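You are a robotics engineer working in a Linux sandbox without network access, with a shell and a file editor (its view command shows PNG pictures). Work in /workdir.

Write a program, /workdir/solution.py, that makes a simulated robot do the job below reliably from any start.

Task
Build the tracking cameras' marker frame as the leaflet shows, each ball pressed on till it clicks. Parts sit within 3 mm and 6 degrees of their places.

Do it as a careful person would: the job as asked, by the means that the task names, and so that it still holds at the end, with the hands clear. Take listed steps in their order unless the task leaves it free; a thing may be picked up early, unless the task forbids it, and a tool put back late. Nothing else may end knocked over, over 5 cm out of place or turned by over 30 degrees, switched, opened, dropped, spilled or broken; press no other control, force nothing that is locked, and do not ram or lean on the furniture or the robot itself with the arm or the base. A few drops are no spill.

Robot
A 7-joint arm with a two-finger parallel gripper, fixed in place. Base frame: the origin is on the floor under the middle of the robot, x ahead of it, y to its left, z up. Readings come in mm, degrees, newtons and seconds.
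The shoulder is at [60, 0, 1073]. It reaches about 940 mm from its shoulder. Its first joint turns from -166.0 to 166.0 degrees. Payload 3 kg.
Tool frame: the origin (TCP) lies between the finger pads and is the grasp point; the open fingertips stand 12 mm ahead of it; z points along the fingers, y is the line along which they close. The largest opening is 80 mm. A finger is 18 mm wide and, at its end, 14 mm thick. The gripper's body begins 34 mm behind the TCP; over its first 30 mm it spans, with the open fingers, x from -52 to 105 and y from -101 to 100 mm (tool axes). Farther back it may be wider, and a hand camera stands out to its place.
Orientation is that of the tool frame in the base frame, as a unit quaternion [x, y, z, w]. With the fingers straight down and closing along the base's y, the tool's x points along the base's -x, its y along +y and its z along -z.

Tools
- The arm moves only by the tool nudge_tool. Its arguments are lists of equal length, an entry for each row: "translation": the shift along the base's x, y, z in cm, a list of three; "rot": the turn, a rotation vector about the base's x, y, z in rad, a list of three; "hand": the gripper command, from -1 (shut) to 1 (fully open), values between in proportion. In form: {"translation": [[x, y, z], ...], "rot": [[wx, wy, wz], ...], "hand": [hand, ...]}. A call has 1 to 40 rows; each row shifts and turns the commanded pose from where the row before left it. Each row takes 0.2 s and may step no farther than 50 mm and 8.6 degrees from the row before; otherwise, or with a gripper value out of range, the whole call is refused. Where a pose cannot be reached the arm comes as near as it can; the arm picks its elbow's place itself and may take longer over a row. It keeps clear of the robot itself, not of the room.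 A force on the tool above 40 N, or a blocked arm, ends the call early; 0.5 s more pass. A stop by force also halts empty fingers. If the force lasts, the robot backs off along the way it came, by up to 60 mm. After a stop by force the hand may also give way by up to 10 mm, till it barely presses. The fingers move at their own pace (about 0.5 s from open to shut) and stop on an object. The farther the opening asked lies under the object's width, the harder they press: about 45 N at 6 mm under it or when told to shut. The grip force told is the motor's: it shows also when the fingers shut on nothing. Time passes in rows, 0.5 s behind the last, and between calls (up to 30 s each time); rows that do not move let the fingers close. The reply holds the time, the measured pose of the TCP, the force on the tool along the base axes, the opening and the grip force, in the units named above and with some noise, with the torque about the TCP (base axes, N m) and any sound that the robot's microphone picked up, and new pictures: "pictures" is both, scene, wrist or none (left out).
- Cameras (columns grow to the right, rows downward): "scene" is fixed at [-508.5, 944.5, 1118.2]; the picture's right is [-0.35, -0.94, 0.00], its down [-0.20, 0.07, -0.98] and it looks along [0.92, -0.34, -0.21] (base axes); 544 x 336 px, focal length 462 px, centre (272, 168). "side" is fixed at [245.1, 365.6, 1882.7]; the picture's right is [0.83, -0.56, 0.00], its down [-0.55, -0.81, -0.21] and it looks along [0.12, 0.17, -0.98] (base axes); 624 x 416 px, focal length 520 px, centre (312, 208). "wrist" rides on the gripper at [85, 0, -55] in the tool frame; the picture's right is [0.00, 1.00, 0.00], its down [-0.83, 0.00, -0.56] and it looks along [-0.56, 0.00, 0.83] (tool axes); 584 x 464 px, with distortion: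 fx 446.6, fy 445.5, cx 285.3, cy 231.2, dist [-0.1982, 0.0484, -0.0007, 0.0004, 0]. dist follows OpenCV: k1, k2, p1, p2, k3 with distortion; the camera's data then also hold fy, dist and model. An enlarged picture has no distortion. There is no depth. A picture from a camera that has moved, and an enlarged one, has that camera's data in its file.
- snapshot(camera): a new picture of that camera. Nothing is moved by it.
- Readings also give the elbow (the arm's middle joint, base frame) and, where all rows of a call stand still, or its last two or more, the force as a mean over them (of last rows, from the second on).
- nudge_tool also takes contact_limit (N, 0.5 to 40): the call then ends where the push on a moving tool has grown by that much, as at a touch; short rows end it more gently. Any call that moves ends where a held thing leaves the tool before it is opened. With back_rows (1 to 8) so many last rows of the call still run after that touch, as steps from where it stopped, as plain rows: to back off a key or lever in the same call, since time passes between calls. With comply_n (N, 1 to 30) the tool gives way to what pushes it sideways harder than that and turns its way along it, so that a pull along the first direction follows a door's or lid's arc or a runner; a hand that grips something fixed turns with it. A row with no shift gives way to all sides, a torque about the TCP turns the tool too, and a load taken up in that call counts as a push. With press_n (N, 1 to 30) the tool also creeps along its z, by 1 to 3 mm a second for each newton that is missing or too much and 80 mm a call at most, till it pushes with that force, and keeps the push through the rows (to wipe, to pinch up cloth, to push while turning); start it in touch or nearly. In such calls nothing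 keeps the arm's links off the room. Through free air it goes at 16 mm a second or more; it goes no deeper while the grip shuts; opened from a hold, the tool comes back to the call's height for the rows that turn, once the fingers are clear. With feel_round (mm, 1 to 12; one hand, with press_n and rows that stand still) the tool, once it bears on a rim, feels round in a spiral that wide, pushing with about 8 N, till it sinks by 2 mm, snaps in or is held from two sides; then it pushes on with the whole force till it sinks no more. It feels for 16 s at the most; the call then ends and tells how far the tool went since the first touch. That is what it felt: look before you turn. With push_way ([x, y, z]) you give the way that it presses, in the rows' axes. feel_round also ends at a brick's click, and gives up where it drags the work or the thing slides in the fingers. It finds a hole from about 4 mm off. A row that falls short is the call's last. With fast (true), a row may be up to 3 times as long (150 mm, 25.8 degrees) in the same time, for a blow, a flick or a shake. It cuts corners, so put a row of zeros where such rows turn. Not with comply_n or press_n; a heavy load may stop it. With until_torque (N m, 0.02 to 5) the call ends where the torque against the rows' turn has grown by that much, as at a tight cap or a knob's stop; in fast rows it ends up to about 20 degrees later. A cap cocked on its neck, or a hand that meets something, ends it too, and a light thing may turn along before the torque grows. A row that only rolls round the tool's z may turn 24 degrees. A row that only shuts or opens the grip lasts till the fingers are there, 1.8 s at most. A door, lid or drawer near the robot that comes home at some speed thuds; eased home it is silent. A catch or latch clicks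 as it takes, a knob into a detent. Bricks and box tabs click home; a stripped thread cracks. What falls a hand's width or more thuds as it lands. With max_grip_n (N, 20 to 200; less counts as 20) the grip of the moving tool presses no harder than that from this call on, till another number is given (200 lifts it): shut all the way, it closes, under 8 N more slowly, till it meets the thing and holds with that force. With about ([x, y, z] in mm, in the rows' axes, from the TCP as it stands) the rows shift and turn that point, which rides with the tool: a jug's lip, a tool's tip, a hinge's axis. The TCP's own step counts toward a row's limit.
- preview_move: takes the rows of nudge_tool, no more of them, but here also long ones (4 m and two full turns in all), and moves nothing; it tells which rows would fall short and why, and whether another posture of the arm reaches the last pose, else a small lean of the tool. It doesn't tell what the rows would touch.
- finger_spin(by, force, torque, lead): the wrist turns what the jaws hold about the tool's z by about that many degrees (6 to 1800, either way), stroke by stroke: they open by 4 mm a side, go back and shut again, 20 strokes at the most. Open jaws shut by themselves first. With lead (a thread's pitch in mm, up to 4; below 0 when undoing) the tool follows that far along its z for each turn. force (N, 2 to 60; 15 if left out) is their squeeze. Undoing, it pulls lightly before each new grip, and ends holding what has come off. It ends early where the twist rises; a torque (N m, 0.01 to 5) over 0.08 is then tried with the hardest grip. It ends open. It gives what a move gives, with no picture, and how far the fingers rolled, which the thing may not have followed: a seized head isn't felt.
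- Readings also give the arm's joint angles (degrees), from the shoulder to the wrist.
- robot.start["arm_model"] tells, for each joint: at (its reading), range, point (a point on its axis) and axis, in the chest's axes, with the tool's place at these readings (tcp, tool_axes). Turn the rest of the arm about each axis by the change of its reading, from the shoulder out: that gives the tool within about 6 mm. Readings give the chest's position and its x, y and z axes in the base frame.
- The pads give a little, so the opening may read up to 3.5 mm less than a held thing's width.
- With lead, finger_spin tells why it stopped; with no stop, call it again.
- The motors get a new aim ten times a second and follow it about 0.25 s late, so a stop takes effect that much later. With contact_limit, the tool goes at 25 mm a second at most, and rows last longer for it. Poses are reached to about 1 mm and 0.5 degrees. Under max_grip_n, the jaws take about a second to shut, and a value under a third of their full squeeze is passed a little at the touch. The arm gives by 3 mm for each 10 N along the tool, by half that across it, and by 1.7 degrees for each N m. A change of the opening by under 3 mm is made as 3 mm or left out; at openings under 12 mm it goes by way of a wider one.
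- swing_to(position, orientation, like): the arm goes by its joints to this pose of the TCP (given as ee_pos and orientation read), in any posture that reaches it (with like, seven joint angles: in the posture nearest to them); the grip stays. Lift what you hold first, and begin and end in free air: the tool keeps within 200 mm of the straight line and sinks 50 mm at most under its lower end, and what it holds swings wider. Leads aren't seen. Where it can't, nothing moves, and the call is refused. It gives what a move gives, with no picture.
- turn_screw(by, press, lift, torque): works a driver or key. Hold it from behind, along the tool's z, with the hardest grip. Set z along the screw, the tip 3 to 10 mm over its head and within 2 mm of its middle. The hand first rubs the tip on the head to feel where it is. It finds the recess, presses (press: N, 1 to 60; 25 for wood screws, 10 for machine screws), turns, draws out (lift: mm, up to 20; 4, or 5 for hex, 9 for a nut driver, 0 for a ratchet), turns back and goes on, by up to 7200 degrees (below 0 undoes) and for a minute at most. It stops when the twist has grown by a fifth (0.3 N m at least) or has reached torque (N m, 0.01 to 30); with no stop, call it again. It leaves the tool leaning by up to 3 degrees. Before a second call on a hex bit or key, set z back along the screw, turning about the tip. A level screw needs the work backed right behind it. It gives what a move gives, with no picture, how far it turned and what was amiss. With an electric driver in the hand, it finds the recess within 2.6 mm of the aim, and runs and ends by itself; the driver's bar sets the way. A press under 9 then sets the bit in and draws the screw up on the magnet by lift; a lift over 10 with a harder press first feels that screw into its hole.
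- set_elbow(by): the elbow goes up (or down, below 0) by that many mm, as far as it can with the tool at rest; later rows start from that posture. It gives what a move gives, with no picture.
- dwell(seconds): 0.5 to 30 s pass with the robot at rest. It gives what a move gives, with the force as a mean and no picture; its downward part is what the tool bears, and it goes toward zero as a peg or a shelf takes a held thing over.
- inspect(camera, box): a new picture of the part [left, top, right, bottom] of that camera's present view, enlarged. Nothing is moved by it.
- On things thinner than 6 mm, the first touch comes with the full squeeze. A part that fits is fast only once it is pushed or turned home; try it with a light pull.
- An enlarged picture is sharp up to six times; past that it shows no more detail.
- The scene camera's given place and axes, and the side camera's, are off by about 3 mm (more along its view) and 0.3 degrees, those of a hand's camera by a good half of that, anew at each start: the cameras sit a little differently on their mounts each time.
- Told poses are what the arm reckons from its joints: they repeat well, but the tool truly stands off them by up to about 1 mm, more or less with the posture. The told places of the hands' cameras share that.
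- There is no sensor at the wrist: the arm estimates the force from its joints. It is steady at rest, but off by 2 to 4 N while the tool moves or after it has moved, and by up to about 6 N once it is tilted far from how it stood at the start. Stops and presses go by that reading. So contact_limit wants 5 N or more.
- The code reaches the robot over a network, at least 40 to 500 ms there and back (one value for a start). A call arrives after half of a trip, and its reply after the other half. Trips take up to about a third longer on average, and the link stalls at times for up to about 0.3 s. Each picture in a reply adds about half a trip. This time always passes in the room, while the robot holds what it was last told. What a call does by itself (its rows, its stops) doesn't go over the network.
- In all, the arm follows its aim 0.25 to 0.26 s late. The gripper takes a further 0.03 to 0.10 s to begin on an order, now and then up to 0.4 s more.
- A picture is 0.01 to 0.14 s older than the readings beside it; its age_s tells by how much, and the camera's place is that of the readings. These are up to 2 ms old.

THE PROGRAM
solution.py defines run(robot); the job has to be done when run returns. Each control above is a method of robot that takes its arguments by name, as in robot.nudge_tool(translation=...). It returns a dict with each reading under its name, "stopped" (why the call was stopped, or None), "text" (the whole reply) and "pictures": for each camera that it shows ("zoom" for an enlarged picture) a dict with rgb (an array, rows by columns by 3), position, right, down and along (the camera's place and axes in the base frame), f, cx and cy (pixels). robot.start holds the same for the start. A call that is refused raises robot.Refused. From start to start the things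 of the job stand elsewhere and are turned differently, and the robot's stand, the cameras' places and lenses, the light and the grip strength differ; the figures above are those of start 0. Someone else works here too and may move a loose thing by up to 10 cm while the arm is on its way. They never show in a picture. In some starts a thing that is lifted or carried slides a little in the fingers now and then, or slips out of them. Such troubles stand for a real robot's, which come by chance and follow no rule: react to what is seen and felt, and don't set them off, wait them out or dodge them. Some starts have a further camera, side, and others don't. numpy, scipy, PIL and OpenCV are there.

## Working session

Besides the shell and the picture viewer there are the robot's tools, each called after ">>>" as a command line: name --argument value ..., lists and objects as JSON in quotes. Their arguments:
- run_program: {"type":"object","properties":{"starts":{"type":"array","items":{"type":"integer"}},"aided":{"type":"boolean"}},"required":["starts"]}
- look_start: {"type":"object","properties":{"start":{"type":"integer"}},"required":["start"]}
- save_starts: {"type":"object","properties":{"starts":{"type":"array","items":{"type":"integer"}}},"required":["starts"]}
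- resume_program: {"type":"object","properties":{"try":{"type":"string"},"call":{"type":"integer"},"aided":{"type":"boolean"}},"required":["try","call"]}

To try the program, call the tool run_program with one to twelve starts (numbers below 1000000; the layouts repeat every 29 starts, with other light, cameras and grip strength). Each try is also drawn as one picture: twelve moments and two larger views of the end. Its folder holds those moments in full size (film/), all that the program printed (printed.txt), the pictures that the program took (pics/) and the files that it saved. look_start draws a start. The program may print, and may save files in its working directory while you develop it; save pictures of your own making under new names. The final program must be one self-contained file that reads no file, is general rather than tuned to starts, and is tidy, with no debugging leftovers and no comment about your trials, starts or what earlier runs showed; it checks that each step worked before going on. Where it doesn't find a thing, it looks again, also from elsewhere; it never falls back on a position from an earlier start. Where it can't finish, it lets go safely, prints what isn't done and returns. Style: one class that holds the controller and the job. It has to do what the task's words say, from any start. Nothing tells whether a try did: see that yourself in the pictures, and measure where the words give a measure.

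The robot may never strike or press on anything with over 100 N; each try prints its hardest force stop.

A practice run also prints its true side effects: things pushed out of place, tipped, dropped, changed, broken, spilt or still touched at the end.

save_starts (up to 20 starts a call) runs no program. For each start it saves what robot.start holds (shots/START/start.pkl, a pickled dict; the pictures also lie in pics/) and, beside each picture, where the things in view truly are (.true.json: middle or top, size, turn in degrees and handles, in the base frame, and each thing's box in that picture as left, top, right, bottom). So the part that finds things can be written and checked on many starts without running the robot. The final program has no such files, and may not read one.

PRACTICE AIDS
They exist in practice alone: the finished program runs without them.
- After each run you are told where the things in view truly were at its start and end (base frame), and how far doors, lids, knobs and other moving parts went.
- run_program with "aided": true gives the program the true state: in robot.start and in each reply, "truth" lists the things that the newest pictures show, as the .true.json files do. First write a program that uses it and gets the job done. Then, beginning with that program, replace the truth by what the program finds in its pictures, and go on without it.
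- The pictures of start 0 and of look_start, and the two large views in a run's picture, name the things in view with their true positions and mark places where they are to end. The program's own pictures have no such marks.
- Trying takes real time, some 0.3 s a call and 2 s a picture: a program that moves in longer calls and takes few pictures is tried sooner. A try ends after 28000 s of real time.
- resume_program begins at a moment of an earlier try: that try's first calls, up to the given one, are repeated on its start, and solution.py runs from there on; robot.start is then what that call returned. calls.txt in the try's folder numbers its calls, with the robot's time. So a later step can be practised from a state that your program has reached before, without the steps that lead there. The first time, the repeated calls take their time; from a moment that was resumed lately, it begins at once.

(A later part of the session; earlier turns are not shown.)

```bash
cd /workdir; cat src/a_head.py src/b_vision.py
```

```text
"""Builds the tracking cameras' marker frame as its leaflet shows.

Lengths are in mm, angles in degrees; poses are 4 x 4 matrices in the base frame.
A part's origin lies on its underside: in the middle, or for an arm at the tip of
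its dovetail, with x running to its hole.
"""
from collections import namedtuple

import cv2
import numpy as np
from scipy.ndimage import maximum_filter1d
from scipy.spatial import ConvexHull
from scipy.spatial.transform import Rotation

UP = np.array([0.0, 0.0, 1.0])
FLAT = np.array([1.0, 1.0, 0.0])

Piece = namedtuple("Piece", "points planes tone")
View = namedtuple("View", "image valid camera focal centre")


def unit(v):
    return v / np.linalg.norm(v, axis=-1, keepdims=True)


def dot(a, b):
    return (a * b).sum(-1, keepdims=True)


def wrap(angle):
    return (angle + 180.0) % 360.0 - 180.0


def heading(angle):
    a = np.radians(angle)
    return np.stack([np.cos(a), np.sin(a), 0.0 * a], -1)


def make_pose(position=(0, 0, 0), turn=(0, 0, 0)):
    """A pose from a position and a rotation vector."""
    pose = np.eye(4)
    pose[:3, :3] = cv2.Rodrigues(np.radians(np.array(turn, float)))[0]
    pose[:3, 3] = position
    return pose


def level(position, yaw=0.0):
    return make_pose(position, (0, 0, yaw))


def hand_pose(position, yaw, tilt=0.0):
    """Fingers down, the camera towards yaw and raised by tilt."""
    return level(position, yaw) @ make_pose(turn=(180, 0, 0)) @ make_pose(turn=(0, tilt, 0))


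def shifted(pose, shift):
    return make_pose(shift) @ pose


def place(pose, points):
    return np.asarray(points, float) @ pose[:3, :3].T + pose[:3, 3]


def yaw_of(pose):
    return np.degrees(np.arctan2(-pose[0, 1], pose[1, 1]))


def tilt_of(pose):
    return np.degrees(np.arccos(np.clip(pose[2, 2], -1, 1)))


def is_lying(pose):
    return tilt_of(pose) > 40


def turn_between(a, b):
    return Rotation.from_matrix(b[:3, :3] @ a[:3, :3].T).as_rotvec(degrees=True)


def lattice(*axes):
    return np.stack(np.meshgrid(*axes, indexing="ij"), -1).reshape(-1, len(axes)).astype(float)


def solid(points, tone=None):
    planes = np.unique(ConvexHull(points).equations.round(4), axis=0)
    return Piece(np.asarray(points, float), planes, tone)


def ring(radius, height, x=0.0, y=0.0):
    return radius * heading(np.arange(0, 360, 7.5)) + [x, y, height]


def turned(profile, tone=None):
    return solid(np.vstack([ring(radius, height) for radius, height in profile]), tone)


def bar(sections, height, tone, bevel=0.3):
    """A bevelled bar along x, from its sections (x, half width) at both ends."""
    (x0, w0), (x1, w1) = sections
    return solid([(x, side * w, z)
                  for z, cut in ((0, bevel), (bevel, 0), (height - bevel, 0), (height, bevel))
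                  for x, w in ((x0 + cut, w0 - cut), (x1 - cut, w1 - cut))
                  for side in (-1, 1)], tone)


def mark(radius, x, y, height, tone):
    return Piece(ring(radius, height, x, y), None, tone)


THICKNESS = 20.0
HOLDER_HEIGHT = 22.0
SPIGOT = 16.0
STUD = 6.0
BALL_CENTRE = 18.5
ARM_LENGTH = {"red arm": 166.0, "green arm": 126.0}
POST_LENGTH = {"blue post": 117.0, "green post": 87.0, "red post": 62.0}
BALLS = ("first ball", "second ball", "third ball")
HOLE_FROM_END = 14.0
# The tilt of a part that lies on its side. A ball may also rest with its collar in the air.
LYING = {**dict.fromkeys(POST_LENGTH, 90.0), **dict.fromkeys(BALLS, 79.0)}
BALL_TILTS = (79.0, 115.0, 150.0)


def arm_model(name):
    length, tone = ARM_LENGTH[name], name.split()[0]
    return [bar([(0, 12.0), (17, 6.7)], THICKNESS, tone), bar([(17, 13), (length, 13)], THICKNESS, tone),
            mark(6.4, length - HOLE_FROM_END, 0, THICKNESS, "not " + tone)]


def post_model(name):
    top = POST_LENGTH[name] - STUD
    return [turned([(8.4, SPIGOT - 0.3), (8.4, top - 1), (7.4, top)], name.split()[0]),
            turned([(6, 0), (6, SPIGOT)]), turned([(3, top), (3, top + STUD)])]


def ball_model():
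    profile = [(12.5 * np.cos(a), BALL_CENTRE + 12.5 * np.sin(a)) for a in np.radians(np.arange(-85, 90, 10))]
    return [turned(profile, "grey"), turned([(7.2, 0), (7.2, 7.2)], "dark")]


MODELS = {
    "block": [bar([(-40, 40), (40, 40)], THICKNESS, "dark"), mark(6.4, 0, 0, THICKNESS, "hole"),
              mark(6, 28, -25, THICKNESS, "red"), mark(6, -25, 28, THICKNESS, "green")],
    "holder": [bar([(-80, 55), (80, 55)], HOLDER_HEIGHT, "wood"), mark(6.4, 55, 30, HOLDER_HEIGHT, "hole")],
    "leaflet": [solid(lattice((-210, 210), (0, 310), (-3, 0)))],
    **{name: arm_model(name) for name in ARM_LENGTH},
    **{name: post_model(name) for name in POST_LENGTH},
    **{name: ball_model() for name in BALLS},
}

# Weights of R, G and B that come out higher on a piece than around it.
TONES = {"red": (1, -0.5, -0.5), "green": (-0.5, 1, -0.5), "blue": (-0.5, -0.5, 1),
         "wood": (1, 0, -1), "dark": (-0.25, -0.25, -0.25), "hole": (-0.33, -0.33, -0.33)}
TONES.update({"not " + tone: tuple(-w for w in weights) for tone, weights in TONES.items()})

FINGER = np.vstack([lattice((-9.5, 9.5), (0, 14), (-9, 12)), lattice((-11, 11), (16, 27), (-34, -26))])

BOUNDS = {name: np.array([f(np.vstack([piece.points for piece in pieces]), 0) for f in (np.min, np.max)])
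          for name, pieces in MODELS.items()}


def middle_of(name, pose):
    return place(pose, BOUNDS[name].mean(0))


def corners_of(name, pose):
    return place(pose, lattice(*BOUNDS[name].T))


def level_frame(name, pose):
    return level(middle_of(name, pose), yaw_of(pose))


def floor_under(name, pose):
    return min(place(pose, piece.points)[:, 2].min() for piece in MODELS[name])


def resting(name, height, tilt=0.0):
    """A part's pose as it stands, or lies tilted, on a surface at a height."""
    pose = make_pose(turn=(0, tilt, 0))
    return shifted(pose, (height - floor_under(name, pose)) * UP - middle_of(name, pose) * FLAT * (tilt > 0))


def project(view, points, camera=None):
    """The pixels and depths of points."""
    camera = view.camera if camera is None else camera
    local = (points - camera[:3, 3]) @ camera[:3, :3]
    depth = np.maximum(local[..., 2], 1.0)
    return local[..., :2] / depth[..., None] * view.focal + view.centre, depth


def sample(image, pixels):
    pixels = pixels.astype(np.float32)
    return cv2.remap(image, pixels[..., 0], pixels[..., 1], cv2.INTER_LINEAR)


def entry(piece, pose, eye, points, margin):
    """How far beyond each point its line of sight enters the piece; inf where it misses."""
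    inverse = np.linalg.inv(pose)
    eye, points = place(inverse, eye), place(inverse, points)
    rate = unit(points - eye) @ piece.planes[:, :3].T
    crossing = (margin - piece.planes[:, 3] - points @ piece.planes[:, :3].T) / np.where(rate == 0, 1e-9, rate)
    enter = np.where(rate < 0, crossing, -np.inf).max(1)
    leave = np.where(rate >= 0, crossing, np.inf).min(1)
    return np.where(enter < leave, enter, np.inf)


def outline(view, piece, pose):
    """Evenly spaced points of a piece's silhouette, with their outward normals in the picture."""
    pixels, depth = project(view, place(pose, piece.points))
    if depth.min() < 20:
        return np.zeros((0, 3)), np.zeros((0, 2))
    hull = cv2.convexHull(pixels.astype(np.float32), returnPoints=False).ravel()
    hull = np.append(hull, hull[0])
    sides = np.diff(pixels[hull], axis=0)
    lengths = np.linalg.norm(sides, axis=1) + 1e-9
    ends = np.cumsum(lengths)
    stops = np.arange(0.5, ends[-1], max(2.5, 1.2 * view.focal / depth.mean()))
    side = np.searchsorted(ends, stops)
    back = ((ends[side] - stops) / lengths[side])[:, None]
    points = piece.points[hull[side]] * back + piece.points[hull[side + 1]] * (1 - back)
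    normals = sides[side, ::-1] * [1, -1] / lengths[side, None]
    return points, normals * np.sign(dot(normals, pixels[hull[side]] - pixels.mean(0)))


def contours(view, name, pose, others):
    """The edges of a part that a view should show: (tone, points in the part, normals)."""
    eye = view.camera[:3, 3]
    found = []
    for piece in MODELS[name]:
        tone = piece.tone or ("grey" if is_lying(pose) else None)
        if tone is None or (piece.planes is None and pose[:3, 2] @ unit(eye - pose[:3, 3]) < 0.3):
            continue
        points, normals = outline(view, piece, pose)
        if not len(points):
            continue
        spots = place(pose, points)
        keep = sample(view.valid, project(view, spots)[0][None])[0] > 0.99
        if not keep.any():
            continue
        for other, other_pose in {**others, name: pose}.items():
            if np.linalg.norm(middle_of(other, other_pose) - spots.mean(0)) > 260:
                continue
            for cover in MODELS[other]:
                if cover.planes is None or cover is piece or (other == name and piece.planes is None):
                    continue
                beyond = entry(cover, other_pose, eye, spots, 0.8)
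                keep &= np.isinf(beyond) if cover.tone == tone != "dark" else beyond > -3
        if keep.any():
            found.append((tone, points[keep], normals[keep]))
    return found


def outline_size(view, name, pose, others):
    return sum(len(points) for _, points, _ in contours(view, name, pose, others))


def contrast(tone, step):
    """How well a colour step from outside to inside suits a tone; any step suits grey."""
    return 0.7 * np.linalg.norm(step, axis=-1) if tone == "grey" else step @ np.array(TONES[tone])


def find_edges(view, tone, spots, normals, reach):
    """The strongest fall of a tone along each normal: its offset in pixels and its height."""
    pixels, depth = project(view, spots)
    span = int(np.clip(reach * view.focal / depth.mean(), 2.5, 40) * 2)
    steps = np.arange(-span - 3, span + 4) / 2
    lines = pixels[:, None] + steps[None, :, None] * normals[:, None]
    across = normals[:, None, ::-1] * [1, -1]
    profile = sum(sample(view.image, lines + k * across) for k in (-1.5, 0, 1.5)) / 3
    fall = contrast(tone, profile[:, :-4] - profile[:, 4:])
    best = np.argmax(fall[:, 1:-1], axis=1) + 1
    before, peak, after = (fall[np.arange(len(fall)), best + k] for k in (-1, 0, 1))
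    fine = np.clip((after - before) / (2 * np.maximum(2 * peak - before - after, 1e-6)), -0.5, 0.5)
    return steps[best + 2] + fine / 2, np.where(peak >= np.maximum(before, after), peak, 0.0)


def search(name, pose, views, others, reach, turn):
    """The level shift and turn of a part that lays its outline best on the pictures' edges."""
    step = reach / 7
    moves = lattice(np.arange(-7, 8) * step, np.arange(-7, 8) * step, np.linspace(-turn, turn, 7 if turn else 1))
    middle = middle_of(name, pose)
    score = -1e-3 * np.linalg.norm(moves, axis=1)
    for view in views:
        scale = view.focal / project(view, middle)[1]
        blur = max(0.6 * step * scale, 0.7)
        image = cv2.GaussianBlur(view.image, (0, 0), blur)
        for tone, points, normals in contours(view, name, pose, others):
            spots = place(pose, points)
            swing = np.cross(UP, spots - middle) * np.radians(moves[:, 2])[:, None, None]
            pixels = project(view, spots + swing + (moves * FLAT)[:, None])[0]
            fall = contrast(tone, sample(image, pixels - blur * normals) - sample(image, pixels + blur * normals))
            score += (np.tanh(fall / 0.12) * sample(view.valid, pixels)).sum(1)
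    move = moves[np.argmax(score)]
    return level(middle + move * FLAT, move[2]) @ shifted(pose, -middle)


def fit(name, pose, views, others, slack, reach=2.0, pivot=None, camera_slack=(0,) * 6):
    """Fits a part's outline to the edges in the views.

    slack tells how far the pose may be off along and about the axes of the pivot (if none is
    given, level ones in the part's middle), camera_slack the same for the camera's mount. Gives
    the pose, the share of the outline that the pictures bear out, and the mount's correction.
    """
    spread = np.array([*slack, *camera_slack], float)
    free = np.flatnonzero(spread)
    pivot = level_frame(name, pose) if pivot is None else pivot
    on_pivot = np.linalg.inv(pivot) @ pose

    def state(x):
        x = x * spread
        return pivot @ make_pose(x[:3], x[3:6]) @ on_pivot, make_pose(x[6:9], x[9:])

    def misses(x):
        part, mount = state(x)
        return np.concatenate([(dot(project(view, place(part, points), view.camera @ mount)[0], normals)[:, 0]
                                - seen) * size for view, points, normals, seen, size in matches])

    x = np.zeros(12)
    for span in (reach, 0.6 * reach, 1.0, 0.7):
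        part, mount = state(x)
        matches, heights, grain = [], [], []
        for view in views:
            moved = view._replace(camera=view.camera @ mount)
            for tone, points, normals in contours(moved, name, part, others):
                pixels, depth = project(moved, place(part, points))
                offset, height = find_edges(moved, tone, place(part, points), normals, span)
                matches.append((view, points, normals, dot(pixels, normals)[:, 0] + offset, depth / view.focal))
                heights.append(height)
                grain.append(np.maximum(0.5 * depth / view.focal, 0.15))
        if sum(map(len, heights)) < 8:
            return pose, 0.0, np.eye(4)
        heights, grain = np.concatenate(heights), np.concatenate(grain)
        trust = np.clip((heights - 0.02) / 0.06, 0, 1)
        for width in np.array([1.0, 0.5, 0.3, 0.2, 0.2]) * span:
            miss = misses(x)
            weight = trust / (1 + (miss / np.maximum(width, grain)) ** 2) ** 2 / (2 * grain) ** 2
            slopes = np.stack([(misses(x + 1e-3 * np.eye(12)[k]) - miss) / 1e-3 for k in free], 1)
            x[free] -= np.linalg.solve(slopes.T * weight @ slopes + np.eye(len(free)),
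                                       slopes.T @ (weight * miss) + x[free])
    part, mount = state(x)
    return part, float(np.mean((np.abs(misses(x)) < 2.5 * grain) & (heights > 0.03))), mount


def undistorted(picture):
    """A picture as a pinhole camera would take it: image, valid pixels, focal length, centre."""
    image = picture["rgb"].astype(np.float32)
    valid = np.zeros(image.shape[:2], np.float32)
    valid[3:-3, 3:-3] = 1
    focal, centre = picture["f"], np.array([picture["cx"], picture["cy"]])
    if "dist" in picture:
        lens = np.array([[focal, 0, centre[0]], [0, picture["fy"], centre[1]], [0, 0, 1]])
        centre = centre + [40, 25]
        pinhole = np.array([[focal, 0, centre[0]], [0, focal, centre[1]], [0, 0, 1]])
        size = (image.shape[1] + 80, image.shape[0] + 50)
        maps = cv2.initUndistortRectifyMap(lens, np.array(picture["dist"], float), None, pinhole, size, cv2.CV_32FC1)
        image = cv2.remap(image, *maps, cv2.INTER_CUBIC, borderMode=cv2.BORDER_REPLICATE)
        valid = cv2.remap(valid, *maps, cv2.INTER_NEAREST)
    return image, valid, focal, centre


def without(view, points, margin):
    """The view with the hull of some points, and a margin round it, left out."""
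    pixels, depth = project(view, points)
    hull = cv2.convexHull(np.clip(pixels, -8000, 8000).astype(np.int32))
    valid = cv2.fillConvexPoly(view.valid.copy(), hull, 0)
    width = int(np.clip(2 * margin * view.focal / np.median(depth), 1, 200))
    return view._replace(valid=cv2.polylines(valid, [hull], True, 0, width))


def camera_pose(picture):
    pose = make_pose(picture["position"])
    axes = np.column_stack([picture["right"], picture["down"], picture["along"]])
    pose[:3, :3] = Rotation.from_matrix(axes).as_matrix()
    return pose


def table_colour(pictures):
    pixels = np.vstack([picture["rgb"][:330:4, ::4].reshape(-1, 3) for picture in pictures]).astype(np.float32)
    return np.median(pixels[pixels.sum(1) >= np.percentile(pixels.sum(1), 70)], 0)


def make_view(picture, tool, opening, white, mount):
    """A wrist picture, balanced so that the table is white, with the fingers left out."""
    image, valid, focal, centre = undistorted(picture)
    view = View(cv2.GaussianBlur(image / white, (0, 0), 0.6), valid, camera_pose(picture) @ mount, focal, centre)
    for side in (1, -1):
        view = without(view, place(tool, (FINGER + [0, opening / 2, 0]) * [1, side, 1]), 2.5)
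    return view
```

```bash
cd /workdir; cat src/c_survey.py src/d_kin.py src/e_parts.py
```

```text
CELL = 3.0
OFF_GROUND = -25.0
CLASSES = ("red", "green", "blue", "wood", "dark")

# Coloured patches of the leaflet's drawing "from above", by their corners.
LEAFLET_PRINT = {"red": ((112, 38), (188, 50)), "green": ((84, 66), (96, 118)), "dark": ((71, 25), (109, 63))}

Chart = namedtuple("Chart", "origin cells")


def classify(image):
    """How red, green, blue, wooden and dark each pixel is, from 0 to 1."""
    red, green, blue = cv2.split(image)
    top = np.maximum(image.max(2), 0.15)
    return np.clip(np.dstack([
        (red - green - 1.2 * np.maximum(green - blue, 0)) / top * 5 - 0.3,
        (green - np.maximum(red, blue)) / top * 7 - 0.3,
        (blue - np.maximum(red, green)) / top * 6 - 0.5,
        np.minimum(red - green, green - blue) / top * 8 - 0.6,
        (0.8 - top) * 4 - 3 * (top - image.min(2)) / top]), 0, 1)


def shows_colour(view, name, pose):
    """Whether a view shows a post's own colour where the post is thought to be."""
    pixels = project(view, place(pose, np.outer(np.linspace(SPIGOT, POST_LENGTH[name] - STUD, 9), UP) + ring(7, 0)[::6, None]))[0]
    return classify(sample(view.image, pixels))[..., CLASSES.index(name.split()[0])].mean() > 0.15


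def right_way_round(views, name, pose):
    """An arm's pose, turned end for end if the views show its dark hole where the dovetail should be."""
    spots = place(pose, np.linspace((HOLE_FROM_END, 0, THICKNESS), (ARM_LENGTH[name] - HOLE_FROM_END, 0, THICKNESS), 7))
    evidence = 0.0
    for view in views:
        pixels = project(view, spots)[0][None]
        light, seen = sample(view.image, pixels)[0].max(1), sample(view.valid, pixels)[0] > 0.99
        if seen.sum() > 2:
            shade = seen * np.maximum(1 - light / np.median(light[seen]), 0)
            evidence += shade[-1] - shade[0]
    return pose if evidence > -0.3 else pose @ level((ARM_LENGTH[name], 0, 0), 180)


def from_above(view, image, origin, shape, height, cell=CELL):
    """An image laid out on a level grid, and where the view holds it."""
    x, y = np.meshgrid(*(origin[k] + cell * np.arange(shape[1 - k], dtype=np.float32) for k in (0, 1)))
    pixels = project(view, np.dstack([x, y, np.full_like(x, height)]))[0]
    return sample(image, pixels), sample(view.valid, pixels) > 0.99


def covered_area(views, height, cell=CELL):
    """Origin and shape of a grid that holds what the views look at."""
    spots = []
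    for view in views:
        eye, along = view.camera[:3, 3], view.camera[:3, 2]
        distance = (height - eye[2]) / along[2]
        spots += [(eye + along * distance)[:2] + side * 0.62 * distance for side in (-1, 1)]
    origin = np.min(spots, 0)
    return origin, tuple(((np.max(spots, 0) - origin) / cell).astype(int)[::-1])


def find_table_height(views):
    """The height at which the coloured parts fall together in neighbouring views."""
    colours = [classify(view.image)[..., :4].sum(2) for view in views]
    details = [cv2.GaussianBlur(c, (0, 0), 2.5) - cv2.GaussianBlur(c, (0, 0), 8) for c in colours]
    heights = np.arange(560.0, 980.0, 6.0)
    agreement = np.zeros(len(heights))
    for k in range(len(views) - 1):
        area = covered_area(views[k:k + 1], heights.mean(), 6.0)
        for n, height in enumerate(heights):
            (a, seen_a), (b, seen_b) = (from_above(views[i], details[i], *area, height, 6.0) for i in (k, k + 1))
            agreement[n] += (a * b)[seen_a & seen_b].sum()
    best = int(np.clip(np.argmax(agreement), 1, len(heights) - 2))
    curve = np.polyfit(heights[best - 1:best + 2], agreement[best - 1:best + 2], 2)
    return -curve[1] / (2 * curve[0]) - THICKNESS


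def triangulate(views):
    """Points of print and texture that neighbouring views share."""
    sift, matcher = cv2.SIFT_create(contrastThreshold=0.025), cv2.BFMatcher()
    features = [sift.detectAndCompute(np.clip(view.image.mean(2) * 190, 0, 255).astype(np.uint8),
                                      view.valid.astype(np.uint8)) for view in views]
    found = [np.zeros((0, 3))]
    for k in range(len(views) - 1):
        (keys_a, codes_a), (keys_b, codes_b) = features[k:k + 2]
        if min(len(keys_a), len(keys_b)) < 2:
            continue
        pairs = np.array([[keys_a[m.queryIdx].pt, keys_b[m.trainIdx].pt] for m, second in
                          matcher.knnMatch(codes_a, codes_b, k=2) if m.distance < 0.85 * second.distance])
        if not len(pairs):
            continue
        eyes = [view.camera[:3, 3] for view in views[k:k + 2]]
        rays = [unit(np.column_stack([(pairs[:, i] - view.centre) / view.focal, np.ones(len(pairs))]))
                @ view.camera[:3, :3].T for i, view in enumerate(views[k:k + 2])]
        normal = np.cross(*rays)
        lengths = dot(np.cross(eyes[1] - eyes[0], rays[1]), normal) / dot(normal, normal)
        meet = (np.abs(unit(normal) @ (eyes[1] - eyes[0])) < 3.0) & (lengths[:, 0] > 150)
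        found.append((eyes[0] + rays[0] * lengths)[meet])
    return np.vstack(found)


def find_leaflet(views, table):
    """The leaflet's pose, from the leaning plane that most raised points lie in, or None."""
    points = triangulate(views)
    points = points[(points[:, 2] > table + 32) & (points[:, 2] < table + 290)]
    if len(points) < 15:
        return None
    a, b, c = points[np.random.default_rng(0).integers(len(points), size=(3, 1500))]
    normals = unit(np.cross(b - a, c - a) + 1e-6)
    near = np.abs(normals @ points.T - dot(normals, a)) < 6
    near[(np.abs(normals[:, 2]) > 0.7) | (np.abs(normals[:, 2]) < 0.3)] = False
    points = points[near[np.argmax(near.sum(1))]]
    if len(points) < 15:
        return None
    apart = np.linalg.norm(points[:, None] - points, axis=2)
    points = points[(apart < 45).sum(1) >= min(4, (apart < 45).sum(1).max())]
    middle = points.mean(0)
    normal = np.linalg.svd(points - middle, full_matrices=False)[2][2]
    normal *= np.sign(normal[2])
    along = unit(np.cross(UP, normal))
    rise = np.cross(normal, along)
    foot = middle + rise * (table - middle[2]) / rise[2]
    pose = make_pose(foot)
    pose[:3, :3] = np.column_stack([along, rise, normal])
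    shifts = lattice(np.arange(-300, 300, 3), np.arange(-20, 21, 4), [0])
    score = 0
    for tone, corners in LEAFLET_PRINT.items():
        spots = place(pose, shifts[:, None] + lattice(*np.linspace(*corners, 6).T, [0]))
        pixels = [project(view, spots)[0] for view in views]
        seen = np.array([sample(view.valid, p) for view, p in zip(views, pixels)])
        shown = np.array([sample(classify(view.image), p)[..., CLASSES.index(tone)] for view, p in zip(views, pixels)])
        score = score + ((seen * shown).sum(0) / (seen.sum(0) + 0.1)).mean(1) / len(LEAFLET_PRINT)
    return shifted(pose, along * shifts[np.argmax(score), 0]) if score.max() > 0.5 else None


def stamp(mask, origin, points, value=1):
    """Fills the ground plan of some points into a grid."""
    hull = cv2.convexHull(((points[:, :2] - origin) / CELL * 8).astype(np.int32))
    return cv2.fillConvexPoly(mask, hull, value, shift=3)


def grown(mask, distance):
    return cv2.distanceTransform((mask == 0).astype(np.uint8), cv2.DIST_L2, 5) * CELL <= distance


def peaks(scores, origin, least, count):
    """The places and cells of the highest peaks of a grid."""
    for _ in range(count):
        row, column = np.unravel_index(np.argmax(scores), scores.shape)
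        if scores[row, column] > least:
            yield np.array([*(origin + CELL * np.array([column, row])), 0]), (row, column)
        cv2.circle(scores, (int(column), int(row)), int(24 / CELL), -9.0, -1)


def guesses(name, rest, views, classes):
    """Likely poses of a part that lies as in the pose rest, from its colours seen from above."""
    pieces = [piece for piece in MODELS[name] if piece.tone in CLASSES]
    tones = {piece.tone for piece in pieces}
    body = place(rest, pieces[0].points)
    standing = np.ptp(body[:, 2]) > 30
    height = body[:, 2].mean() if standing else body[:, 2].max()
    origin, shape = covered_area(views, height)
    layers = [from_above(view, image, origin, shape, height) for view, image in zip(views, classes)]
    mosaic = sum(image * seen[..., None] for image, seen in layers) / (sum(seen for _, seen in layers)[..., None] + 0.1)
    mosaic = mosaic.astype(np.float32)
    middle = middle_of(name, rest) * FLAT
    half = int(np.linalg.norm((corners_of(name, rest) - middle)[:, :2], axis=1).max() / CELL) + 7
    best, best_yaw = np.full(shape, -9.0), np.zeros(shape)
    for yaw in np.arange(0, 1 if standing else 360 if len(tones) > 1 else 180, 7.5):
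        pose = level((0, 0, 0), yaw) @ shifted(rest, -middle)
        score = np.zeros(shape)
        for tone in tones:
            inside = np.zeros((2 * half + 1,) * 2, np.uint8)
            for piece in pieces:
                if piece.tone == tone:
                    stamp(inside, -half * CELL, place(pose, piece.points))
            around = grown(inside, 16) & ~grown(inside, 5)
            kernel = inside / inside.sum() - around / around.sum()
            score += cv2.filter2D(mosaic[..., CLASSES.index(tone)], -1, kernel) / len(tones)
        best_yaw[score > best] = yaw
        best = np.maximum(best, score)
    return [level(spot, best_yaw[cell] + flip) @ shifted(rest, -middle)
            for spot, cell in peaks(best, origin, 0.15, 3) for flip in ((0,) if standing else (0, 180))]


def roundness(views, origin, shape, height):
    """How much lighter each cell of a level grid is than a ring of a ball's size round it."""
    score, count = np.zeros((2, *shape))
    for view in views:
        light = cv2.GaussianBlur(view.image.min(2), (0, 0), 1.0)
        falls = np.tanh([(from_above(view, light, origin + 4 * way, shape, height)[0]
                          - from_above(view, light, origin + 12.5 * way, shape, height)[0]) / 0.1
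                         for way in heading(np.arange(0, 360, 30))[:, :2]])
        seen = from_above(view, light, origin, shape, height)[1]
        score, count = score + seen * (falls.mean(0) - falls.std(0) / 2), count + seen
    return score / (count + 0.2)


def find_ball(views, table, ground, others):
    """A ball that lies anywhere on the table or on a flat part, as it would stand there, or None."""
    for other in filter(is_round, others):
        views = [without(view, corners_of(other, others[other]), 1) for view in views]
    origin, shape = covered_area(views, table)
    raised = np.zeros(shape, np.uint8)
    for other in {"holder", "block", *ARM_LENGTH} & others.keys():
        stamp(raised, origin, corners_of(other, others[other]))
    score = np.where(raised, *(roundness(views, origin, shape, table + 15 + rise) for rise in (HOLDER_HEIGHT, 0)))
    for spot, cell in peaks(score, origin, 0.62, 4):
        if raised[cell] or ground is None or lookup(ground, spot) > -20:
            return make_pose(spot + (table + HOLDER_HEIGHT * raised[cell]) * UP)
    return None


def misprint(view, name, pose):
    """The share of a ball in a view that is black where its sphere should show, or light where its collar should."""
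    points = place(pose, lattice(range(-12, 13, 2), range(-12, 13, 2), range(1, 31, 2)))
    depths = np.array([entry(piece, pose, view.camera[:3, 3], points, -0.8) for piece in MODELS[name]])
    pixels = project(view, points)[0][None]
    seen = np.isfinite(depths.min(0)) & (sample(view.valid, pixels)[0] > 0.99)
    light, collar = sample(view.image, pixels)[0].max(1)[seen], depths.argmin(0)[seen] == 1
    return np.mean((light < 0.5 * np.percentile(light, 60)) != collar) if len(light) else 1.0


def leanings(name, pose):
    """A long part as it lies flat, and as it would with either end or both on another part."""
    frame, pitch = level_frame(name, pose), np.degrees(np.arctan(1.3 * THICKNESS / np.ptp(BOUNDS[name], axis=0).max()))
    return [frame @ make_pose(rise * THICKNESS * UP, (0, side * pitch, 0)) @ np.linalg.inv(frame) @ pose
            for rise, side in ((0, 0), (0.6, 1), (0.6, -1), (1, 0))]


def find_ground(views, table, parts):
    """The bare table and what loose parts cover of it, as a chart of the distance to its border."""
    origin, shape = covered_area(views, table)
    roughness = np.full(shape, np.inf)
    for view in views:
        smooth = np.log(cv2.GaussianBlur(view.image, (0, 0), 1.2) + 0.1)
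        slope = np.hypot(*(cv2.Sobel(smooth, -1, k, 1 - k) / 8 for k in (0, 1))).max(2)
        slope, seen = from_above(view, cv2.dilate(slope, np.ones((5, 5))), origin, shape, table)
        roughness = np.minimum(roughness, np.where(seen, slope, np.inf))
    taken, fixed = np.zeros((2, *shape), np.uint8)
    for name, pose in parts.items():
        stamp(fixed if name in ("holder", "leaflet") else taken, origin, corners_of(name, pose))
    labels = cv2.connectedComponents((~grown(roughness > 0.022, 8)).astype(np.uint8))[1]
    votes = np.bincount(labels[grown(taken, 70)], minlength=2)
    ground = grown(labels == np.argmax(votes[1:]) + 1, 9)
    hidden = ~grown(~grown(ground | grown(taken, 4), 35), 35) & grown(taken, 45)
    free = (ground | hidden) & (fixed == 0)
    inside, outside = (cv2.distanceTransform(side.astype(np.uint8), cv2.DIST_L2, 5) * CELL for side in (free, ~free))
    return Chart(origin, np.maximum(inside - outside, OFF_GROUND))


def lookup(chart, points):
    index = np.rint((points[..., :2] - chart.origin) / CELL).astype(int)
    inside = ((index >= 0) & (index < chart.cells.shape[::-1])).all(-1)
    return np.where(inside, chart.cells[index[..., 1] * inside, index[..., 0] * inside], OFF_GROUND)


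UPPER_ARM, FOREARM, ELBOW_OFFSET, WRIST_OFFSET, HAND_LENGTH = 316.0, 384.0, 82.5, 88.0, 207.0
JOINT_LOW = np.array([-100.0, -94.0, -150.0, 30.0, -150.0, 12.0, -198.0])
JOINT_HIGH = np.array([100.0, 94.0, 150.0, 165.0, 150.0, 165.0, 108.0])
WRIST_LINK = np.array([[(40.0, -95.0, -265.0), (142.0, 95.0, -158.0)]])
SWIVELS = np.array([0.0, -20.0, 20.0, -38.0, 38.0, -55.0, 55.0])


def joint_angles(tools, shoulder, swivels):
    """The joint angles for each tool pose and each swivel of the elbow, and the reach to spare."""
    def angle(a, b, axis):
        return np.arctan2(dot(np.cross(a, b), axis), dot(a, b))

    upper, lower = np.hypot(UPPER_ARM, ELBOW_OFFSET), np.hypot(FOREARM, ELBOW_OFFSET)
    crank = np.arctan2(ELBOW_OFFSET, [UPPER_ARM, FOREARM])
    swivels = np.radians(swivels)[:, None]
    x, z = tools[:, None, :3, 0], tools[:, None, :3, 2]
    flange = tools[:, None, :3, 3] - HAND_LENGTH * z - shoulder
    offset = unit(flange * FLAT - dot(flange * FLAT, z) * z)
    for _ in range(10):
        wrist = flange - WRIST_OFFSET * offset
        span = np.sqrt(dot(wrist, wrist))
        out = wrist / span
        lift = unit(UP - out[..., 2:] * out)
        lift = lift * np.cos(swivels) + np.cross(out, lift) * np.sin(swivels)
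        bend = np.arccos(np.clip((span ** 2 - upper ** 2 - lower ** 2) / (2 * upper * lower), -1, 1))
        rise = np.arctan2(lower * np.sin(bend), upper + lower * np.cos(bend)) + crank[0]
        elbow = bend + crank.sum()
        forearm = out * np.cos(rise - elbow) + lift * np.sin(rise - elbow)
        wanted = unit(forearm - dot(forearm, z) * z)
        settled = np.linalg.norm(wanted - offset, axis=-1) < 0.03
        offset = unit(offset + wanted + 1e-9)
    arm, hinge = out * np.cos(rise) + lift * np.sin(rise), np.cross(lift, out)
    ahead = np.where(dot(arm * FLAT, out) < 0, -1.0, 1.0)
    base = np.arctan2(ahead * arm[..., 1:2], ahead * arm[..., :1])
    joints = np.degrees(np.concatenate([
        base, ahead * np.arccos(arm[..., 2:]), angle(heading(np.degrees(base[..., 0]) + 90), hinge, arm), elbow,
        angle(hinge, np.cross(forearm, z), forearm), np.arccos(dot(forearm, z)), angle(-offset, x, z)], -1))
    joints[..., 6] = wrap(joints[..., 6] + 45) - 45
    return joints, np.where(settled, upper + lower - span[..., 0], -1.0)


def postures(tools, shoulder, swivels=SWIVELS):
    """The easiest posture for each tool pose, and its strain: inf where there is none."""
    joints, spare = joint_angles(np.reshape(tools, (-1, 4, 4)), shoulder, swivels)
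    room = np.minimum(joints - JOINT_LOW, JOINT_HIGH - joints)
    strain = ((swivels / 45) ** 2 + (np.maximum(1 - room[..., 5:] / 20, 0) ** 2).sum(-1)
              + 1.5 * np.maximum(1 - spare / 45, 0) ** 2)
    strain = np.where((room.min(-1) > 0) & (spare > 5), strain, np.inf)
    return joints[np.arange(len(joints)), strain.argmin(1)], strain.min(1)


def tool_poses(joints, model, chest):
    """The tool's poses for rows of joint angles."""
    poses = np.tile(make_pose(chest), (len(joints), 1, 1))
    for axis, point, turns in zip(model["axis"], np.array(model["point"]), (joints - model["at"]).T):
        link = np.tile(np.eye(4), (len(joints), 1, 1))
        link[:, :3, :3] = Rotation.from_rotvec(np.outer(turns, unit(np.array(axis))), degrees=True).as_matrix()
        link[:, :3, 3] = point - link[:, :3, :3] @ point
        poses = poses @ link
    tool = make_pose(model["tcp"])
    tool[:3, :3] = Rotation.from_matrix(np.transpose(model["tool_axes"])).as_matrix()
    return poses @ tool


def between(a, b, step):
    """At most 40 poses that lead straight from a to b."""
    shift, turn = b[:3, 3] - a[:3, 3], turn_between(a, b)
    count = min(int(max(np.linalg.norm(shift) / step, np.linalg.norm(turn) / min(step / 2, 7.5))) + 1, 40)
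    return [make_pose(a[:3, 3] + t * shift, t * turn) @ shifted(a, -a[:3, 3]) for t in np.arange(1, count + 1) / count]


def hand_boxes(opening):
    """Boxes round the fingers, the gripper, its camera and the wrist, in the tool frame."""
    half = opening / 2
    return np.array([
        [(-9.5, half, -9), (9.5, half + 14.5, 12)], [(-9.5, -half - 14.5, -9), (9.5, -half, 12)],
        [(-11, half + 2, -34), (11, half + 27, -9)], [(-11, -half - 27, -34), (11, -half - 2, -9)],
        [(-24, -102, -65), (24, 102, -34)], [(-31, -102, -110), (31, 102, -65)], [(-53, -19, -85), (-24, 19, -44)],
        [(74, -26, -86), (111, 26, -50)], [(31, -15, -100), (80, 15, -70)], [(-48, -93, -260), (48, 85, -110)]])


def cloud(name):
    """Points on and in a part, for telling what touches it."""
    spacing = 20 if name == "leaflet" else 11
    return lattice(*(np.linspace(low, high, int((high - low) / spacing) + 2) for low, high in BOUNDS[name].T))


CLOUDS = {name: cloud(name) for name in MODELS}


def gaps(frames, boxes, points):
    """For each frame, the distance from its boxes to the nearest of the points."""
    nearest = np.full(len(frames), np.inf)
    middle = points.mean(0)
    reach = np.linalg.norm(np.abs(boxes).max(1), axis=1).max() + np.linalg.norm(points - middle, axis=1).max() + 40
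    close = np.flatnonzero(np.linalg.norm(frames[:, :3, 3] - middle, axis=1) < reach)
    for rows in np.array_split(close, len(close) // 300 + 1):
        local = ((points - frames[rows, None, :3, 3]) @ frames[rows, :3, :3]).astype(np.float32)
        for low, high in boxes.astype(np.float32):
            outside = np.maximum(np.maximum(low - local, local - high), 0)
            nearest[rows] = np.minimum(nearest[rows], np.einsum("npk,npk->np", outside, outside).min(1, initial=np.inf))
    return np.sqrt(nearest)


def lowest(frames, boxes):
    """For each frame, the height of the lowest corner of its boxes."""
    corners = np.vstack([lattice(*box.T) for box in boxes])
    return (frames[:, 2, :3] @ corners.T).min(1) + frames[:, 2, 3]



Kind = namedtuple("Kind", "width opening depth firm loose slips")
Plan = namedtuple("Plan", "cost grip way")

# Each part with the one that carries it, in the leaflet's order.
BASES = {"red arm": "block", "green arm": "block",
         "blue post": "block", "green post": "green arm", "red post": "red arm",
         **dict(zip(BALLS, POST_LENGTH))}
SEATS = {"red arm": level((24.3, 0, 0)), "green arm": level((0, 24.3, 0), 90),
         **{post: level((ARM_LENGTH.get(BASES[post], HOLE_FROM_END) - HOLE_FROM_END, 0, THICKNESS - SPIGOT))
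            for post in POST_LENGTH},
         **{ball: level((0, 0, POST_LENGTH[BASES[ball]] - STUD)) for ball in BALLS}}
HOLDER_SLOTS = {"post": [(x, y, HOLDER_HEIGHT - SPIGOT) for x in (-55, 0, 55) for y in (-30, 30)],
                "ball": [(x, y, HOLDER_HEIGHT) for x in (-55, 0, 55) for y in (-30, 30)]}
HOLDER_SPOTS = [*lattice((-67, -27, 0, 27, 67), (-45, 45), [HOLDER_HEIGHT]), *lattice((-67, 67), [0], [HOLDER_HEIGHT])]

# firm and loose: how far a part may be off in the fingers, as taken and once it has moved in them.
# slips: the slides, rolls and pitches from which a part that has moved is sought.
KINDS = {
    "block": Kind(width=46, opening=62, depth=0, firm=None, loose=None, slips=None),
    "arm": Kind(width=26, opening=44, depth=THICKNESS, firm=(1, 1, 0, 0, 0, 1), loose=(1, 1, 3, 0.5, 5, 1),
                slips=lattice(range(0, 13, 3), [0], (-8, 0, 8))),
    "post": Kind(width=17, opening=32, depth=SPIGOT, firm=(1, 1, 0, 0.3, 0.1, 0), loose=(0.3, 1, 3, 0.3, 0.1, 0),
                 slips=lattice(range(0, 22, 3), [0], [0])),
    "ball": Kind(width=23, opening=40, depth=STUD, firm=(1, 0.6, 0, 2, 0.1, 0), loose=(0.7, 0.4, 2, 6, 4, 0),
                 slips=[(slide, 4.6 * side * slide, pitch) for slide, side, pitch in lattice((1, 3, 5), (-1, 0, 1), (-9, 0, 9))]),
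}
MARGINS = {"leaflet": 14.0, "red post": 7.0}
BLOCKED = 6.0
CLEARANCE = 26.0

# Where a part is tried beside the aim, one after the other, till it goes in.
OFFSETS = [(0, 0), (0, 0), (0.7, 0), (0.3, 0.5), (0.3, -0.5), (-0.7, 0), (1.4, 0), (0.5, 1.0), (0.5, -1.0),
           (-0.6, 0.7), (-0.6, -0.7), (-1.4, 0), (2.1, 0)]


def kind_of(name):
    return name.split()[-1]


def is_round(name):
    return kind_of(name) in ("post", "ball")


def play_of(name, pose):
    """How far a part's turn on the table is sought beside the expected one."""
    return 0 if is_round(name) and not is_lying(pose) else 20 if name in BALLS else 4


def opening_for(name, pose):
    """How wide the fingers open for a part: wider for a ball on its side, which may still be rolling."""
    return KINDS[kind_of(name)].opening + 12 * (name in BALLS and is_lying(pose))


def footprint(name):
    return CLOUDS[name][CLOUDS[name][:, 2] == 0][::2]


def place_all(poses, points):
    return points @ np.swapaxes(poses[..., :3, :3], -1, -2) + poses[..., None, :3, 3]


def levels(rows, height):
    """Level poses from rows of x, y and yaw."""
    poses = np.tile(level((0, 0, height)), (len(rows), 1, 1))
    poses[:, :2, 3], poses[:, :3, 0], poses[:, :3, 1] = rows[:, :2], heading(rows[:, 2]), heading(rows[:, 2] + 90)
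    return poses


def slide_way(start, goal, count):
    first = np.array([*start[:2, 3], yaw_of(start)])
    change = np.array([*(goal - start)[:2, 3], wrap(yaw_of(goal) - first[2])])
    return levels(np.linspace(first, first + change, count), start[2, 3])


def spun(name, pose):
    """The poses of a part that cannot be told from the given one."""
    return pose @ levels(lattice([0], [0], np.arange(0, 360, 360 if play_of(name, pose) else 15)), 0)


def grips_of(name, pose=np.eye(4), anyhow=False):
    """The tool's poses on a part, and their costs. Unless anyhow, they suit fitting it or standing it up."""
    if name == "block":
        options = [(hand_pose(36 * heading(45) + 15 * UP, yaw, tilt), tilt / 30) for yaw in (45, 225) for tilt in (0, 18)]
    elif name in ARM_LENGTH:
        stations = np.linspace(32, ARM_LENGTH[name] - 16, 6) if anyhow else (42, 54, 66)
        options = [(hand_pose((x, 0, 16), yaw, tilt), abs(x - 60) / 60 + abs(tilt - 10) / 40)
                   for x in stations for yaw in (180, 0)[:1 + anyhow] for tilt in (-10, 0, 10, 22)]
    elif is_lying(pose):
        rest, top = resting(name, 0, tilt_of(pose) if name in BALLS else LYING[name]), BOUNDS[name][1, 2]
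        stations = [BALL_CENTRE] if name in BALLS else np.linspace(top - 16, 24 if anyhow else top * 0.65, 4)
        asides = (-5, 0, 5) if name in BALLS and anyhow else [0]
        yaws = range(0, 360, 10 if name in BALLS else 180) if anyhow else [0]
        options = [(np.linalg.inv(rest) @ hand_pose(place(rest, z * UP) * FLAT + aside * heading(yaw) + 17 * UP, yaw, tilt),
                    (stations[0] - z) / 150 + abs(aside) / 8 + abs(np.sin(np.radians(yaw))) + abs(tilt + 21 - 31 * anyhow) / 30)
                   for z in stations for aside in asides for yaw in yaws
                   for tilt in ((-22, -5, 10, 27, 42) if anyhow else (-27, -21, -14, -6, 2))]
    else:
        height = POST_LENGTH[name] - 20 if name in POST_LENGTH else BALL_CENTRE + 0.5
        options = [(hand_pose((0, 0, height), 0, tilt), abs(tilt - 10) / 25) for tilt in (0, 10, 20, 30)]
    return tuple(map(np.array, zip(*options)))


def presses_of(name, pose, bearing):
    """The poses of the shut fingers on the back of an arm or of a lying post, in its frame, and their costs."""
    length = np.ptp(BOUNDS[name], axis=0).max()
    if name in ARM_LENGTH:
        options = [((station * length, 0, THICKNESS), bearing + turn, tilt, 3 * abs(station - 0.5))
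                   for station, turn, tilt in lattice((0.25, 0.5, 0.75), (-25, -5, 15), (20, 35))]
    else:
        options = [((-8.4, aside, station * length), yaw_of(pose) + turn, tilt, 3 * abs(station - 0.55) + abs(aside) / 5)
                   for station, aside, turn, tilt in lattice((0.35, 0.55, 0.75), (-5, 0, 5), range(0, 360, 30), (0, 18, 38))
                   if tilt == 0 or abs(heading(turn)[0]) > 0.8]
    tools = [hand_pose(place(pose, spot), yaw, tilt) @ make_pose((8, 0, -11) if tilt else (0, 0, -12))
             for spot, yaw, tilt, _ in options]
    return np.linalg.inv(pose) @ tools, np.array([option[-1] for option in options])


def clouds_of(parts, *left_out):
    return {name: place(pose, CLOUDS[name]) for name, pose in parts.items() if name not in left_out}


def completed(parts):
    """The parts as they will stand once the frame is built on the block."""
    parts = dict(parts)
    for name, base in BASES.items():
        parts[name] = parts[base] @ SEATS[name]
    return parts


def swept(frames, boxes):
    """Points that fill the boxes in all of the frames."""
    points = np.vstack([lattice(*(np.linspace(a, b, int((b - a) / 15) + 2) for a, b in box.T)) for box in boxes])
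    return np.unique(np.rint(np.vstack([place(frame, points) for frame in frames]) / 12), axis=0) * 12
```

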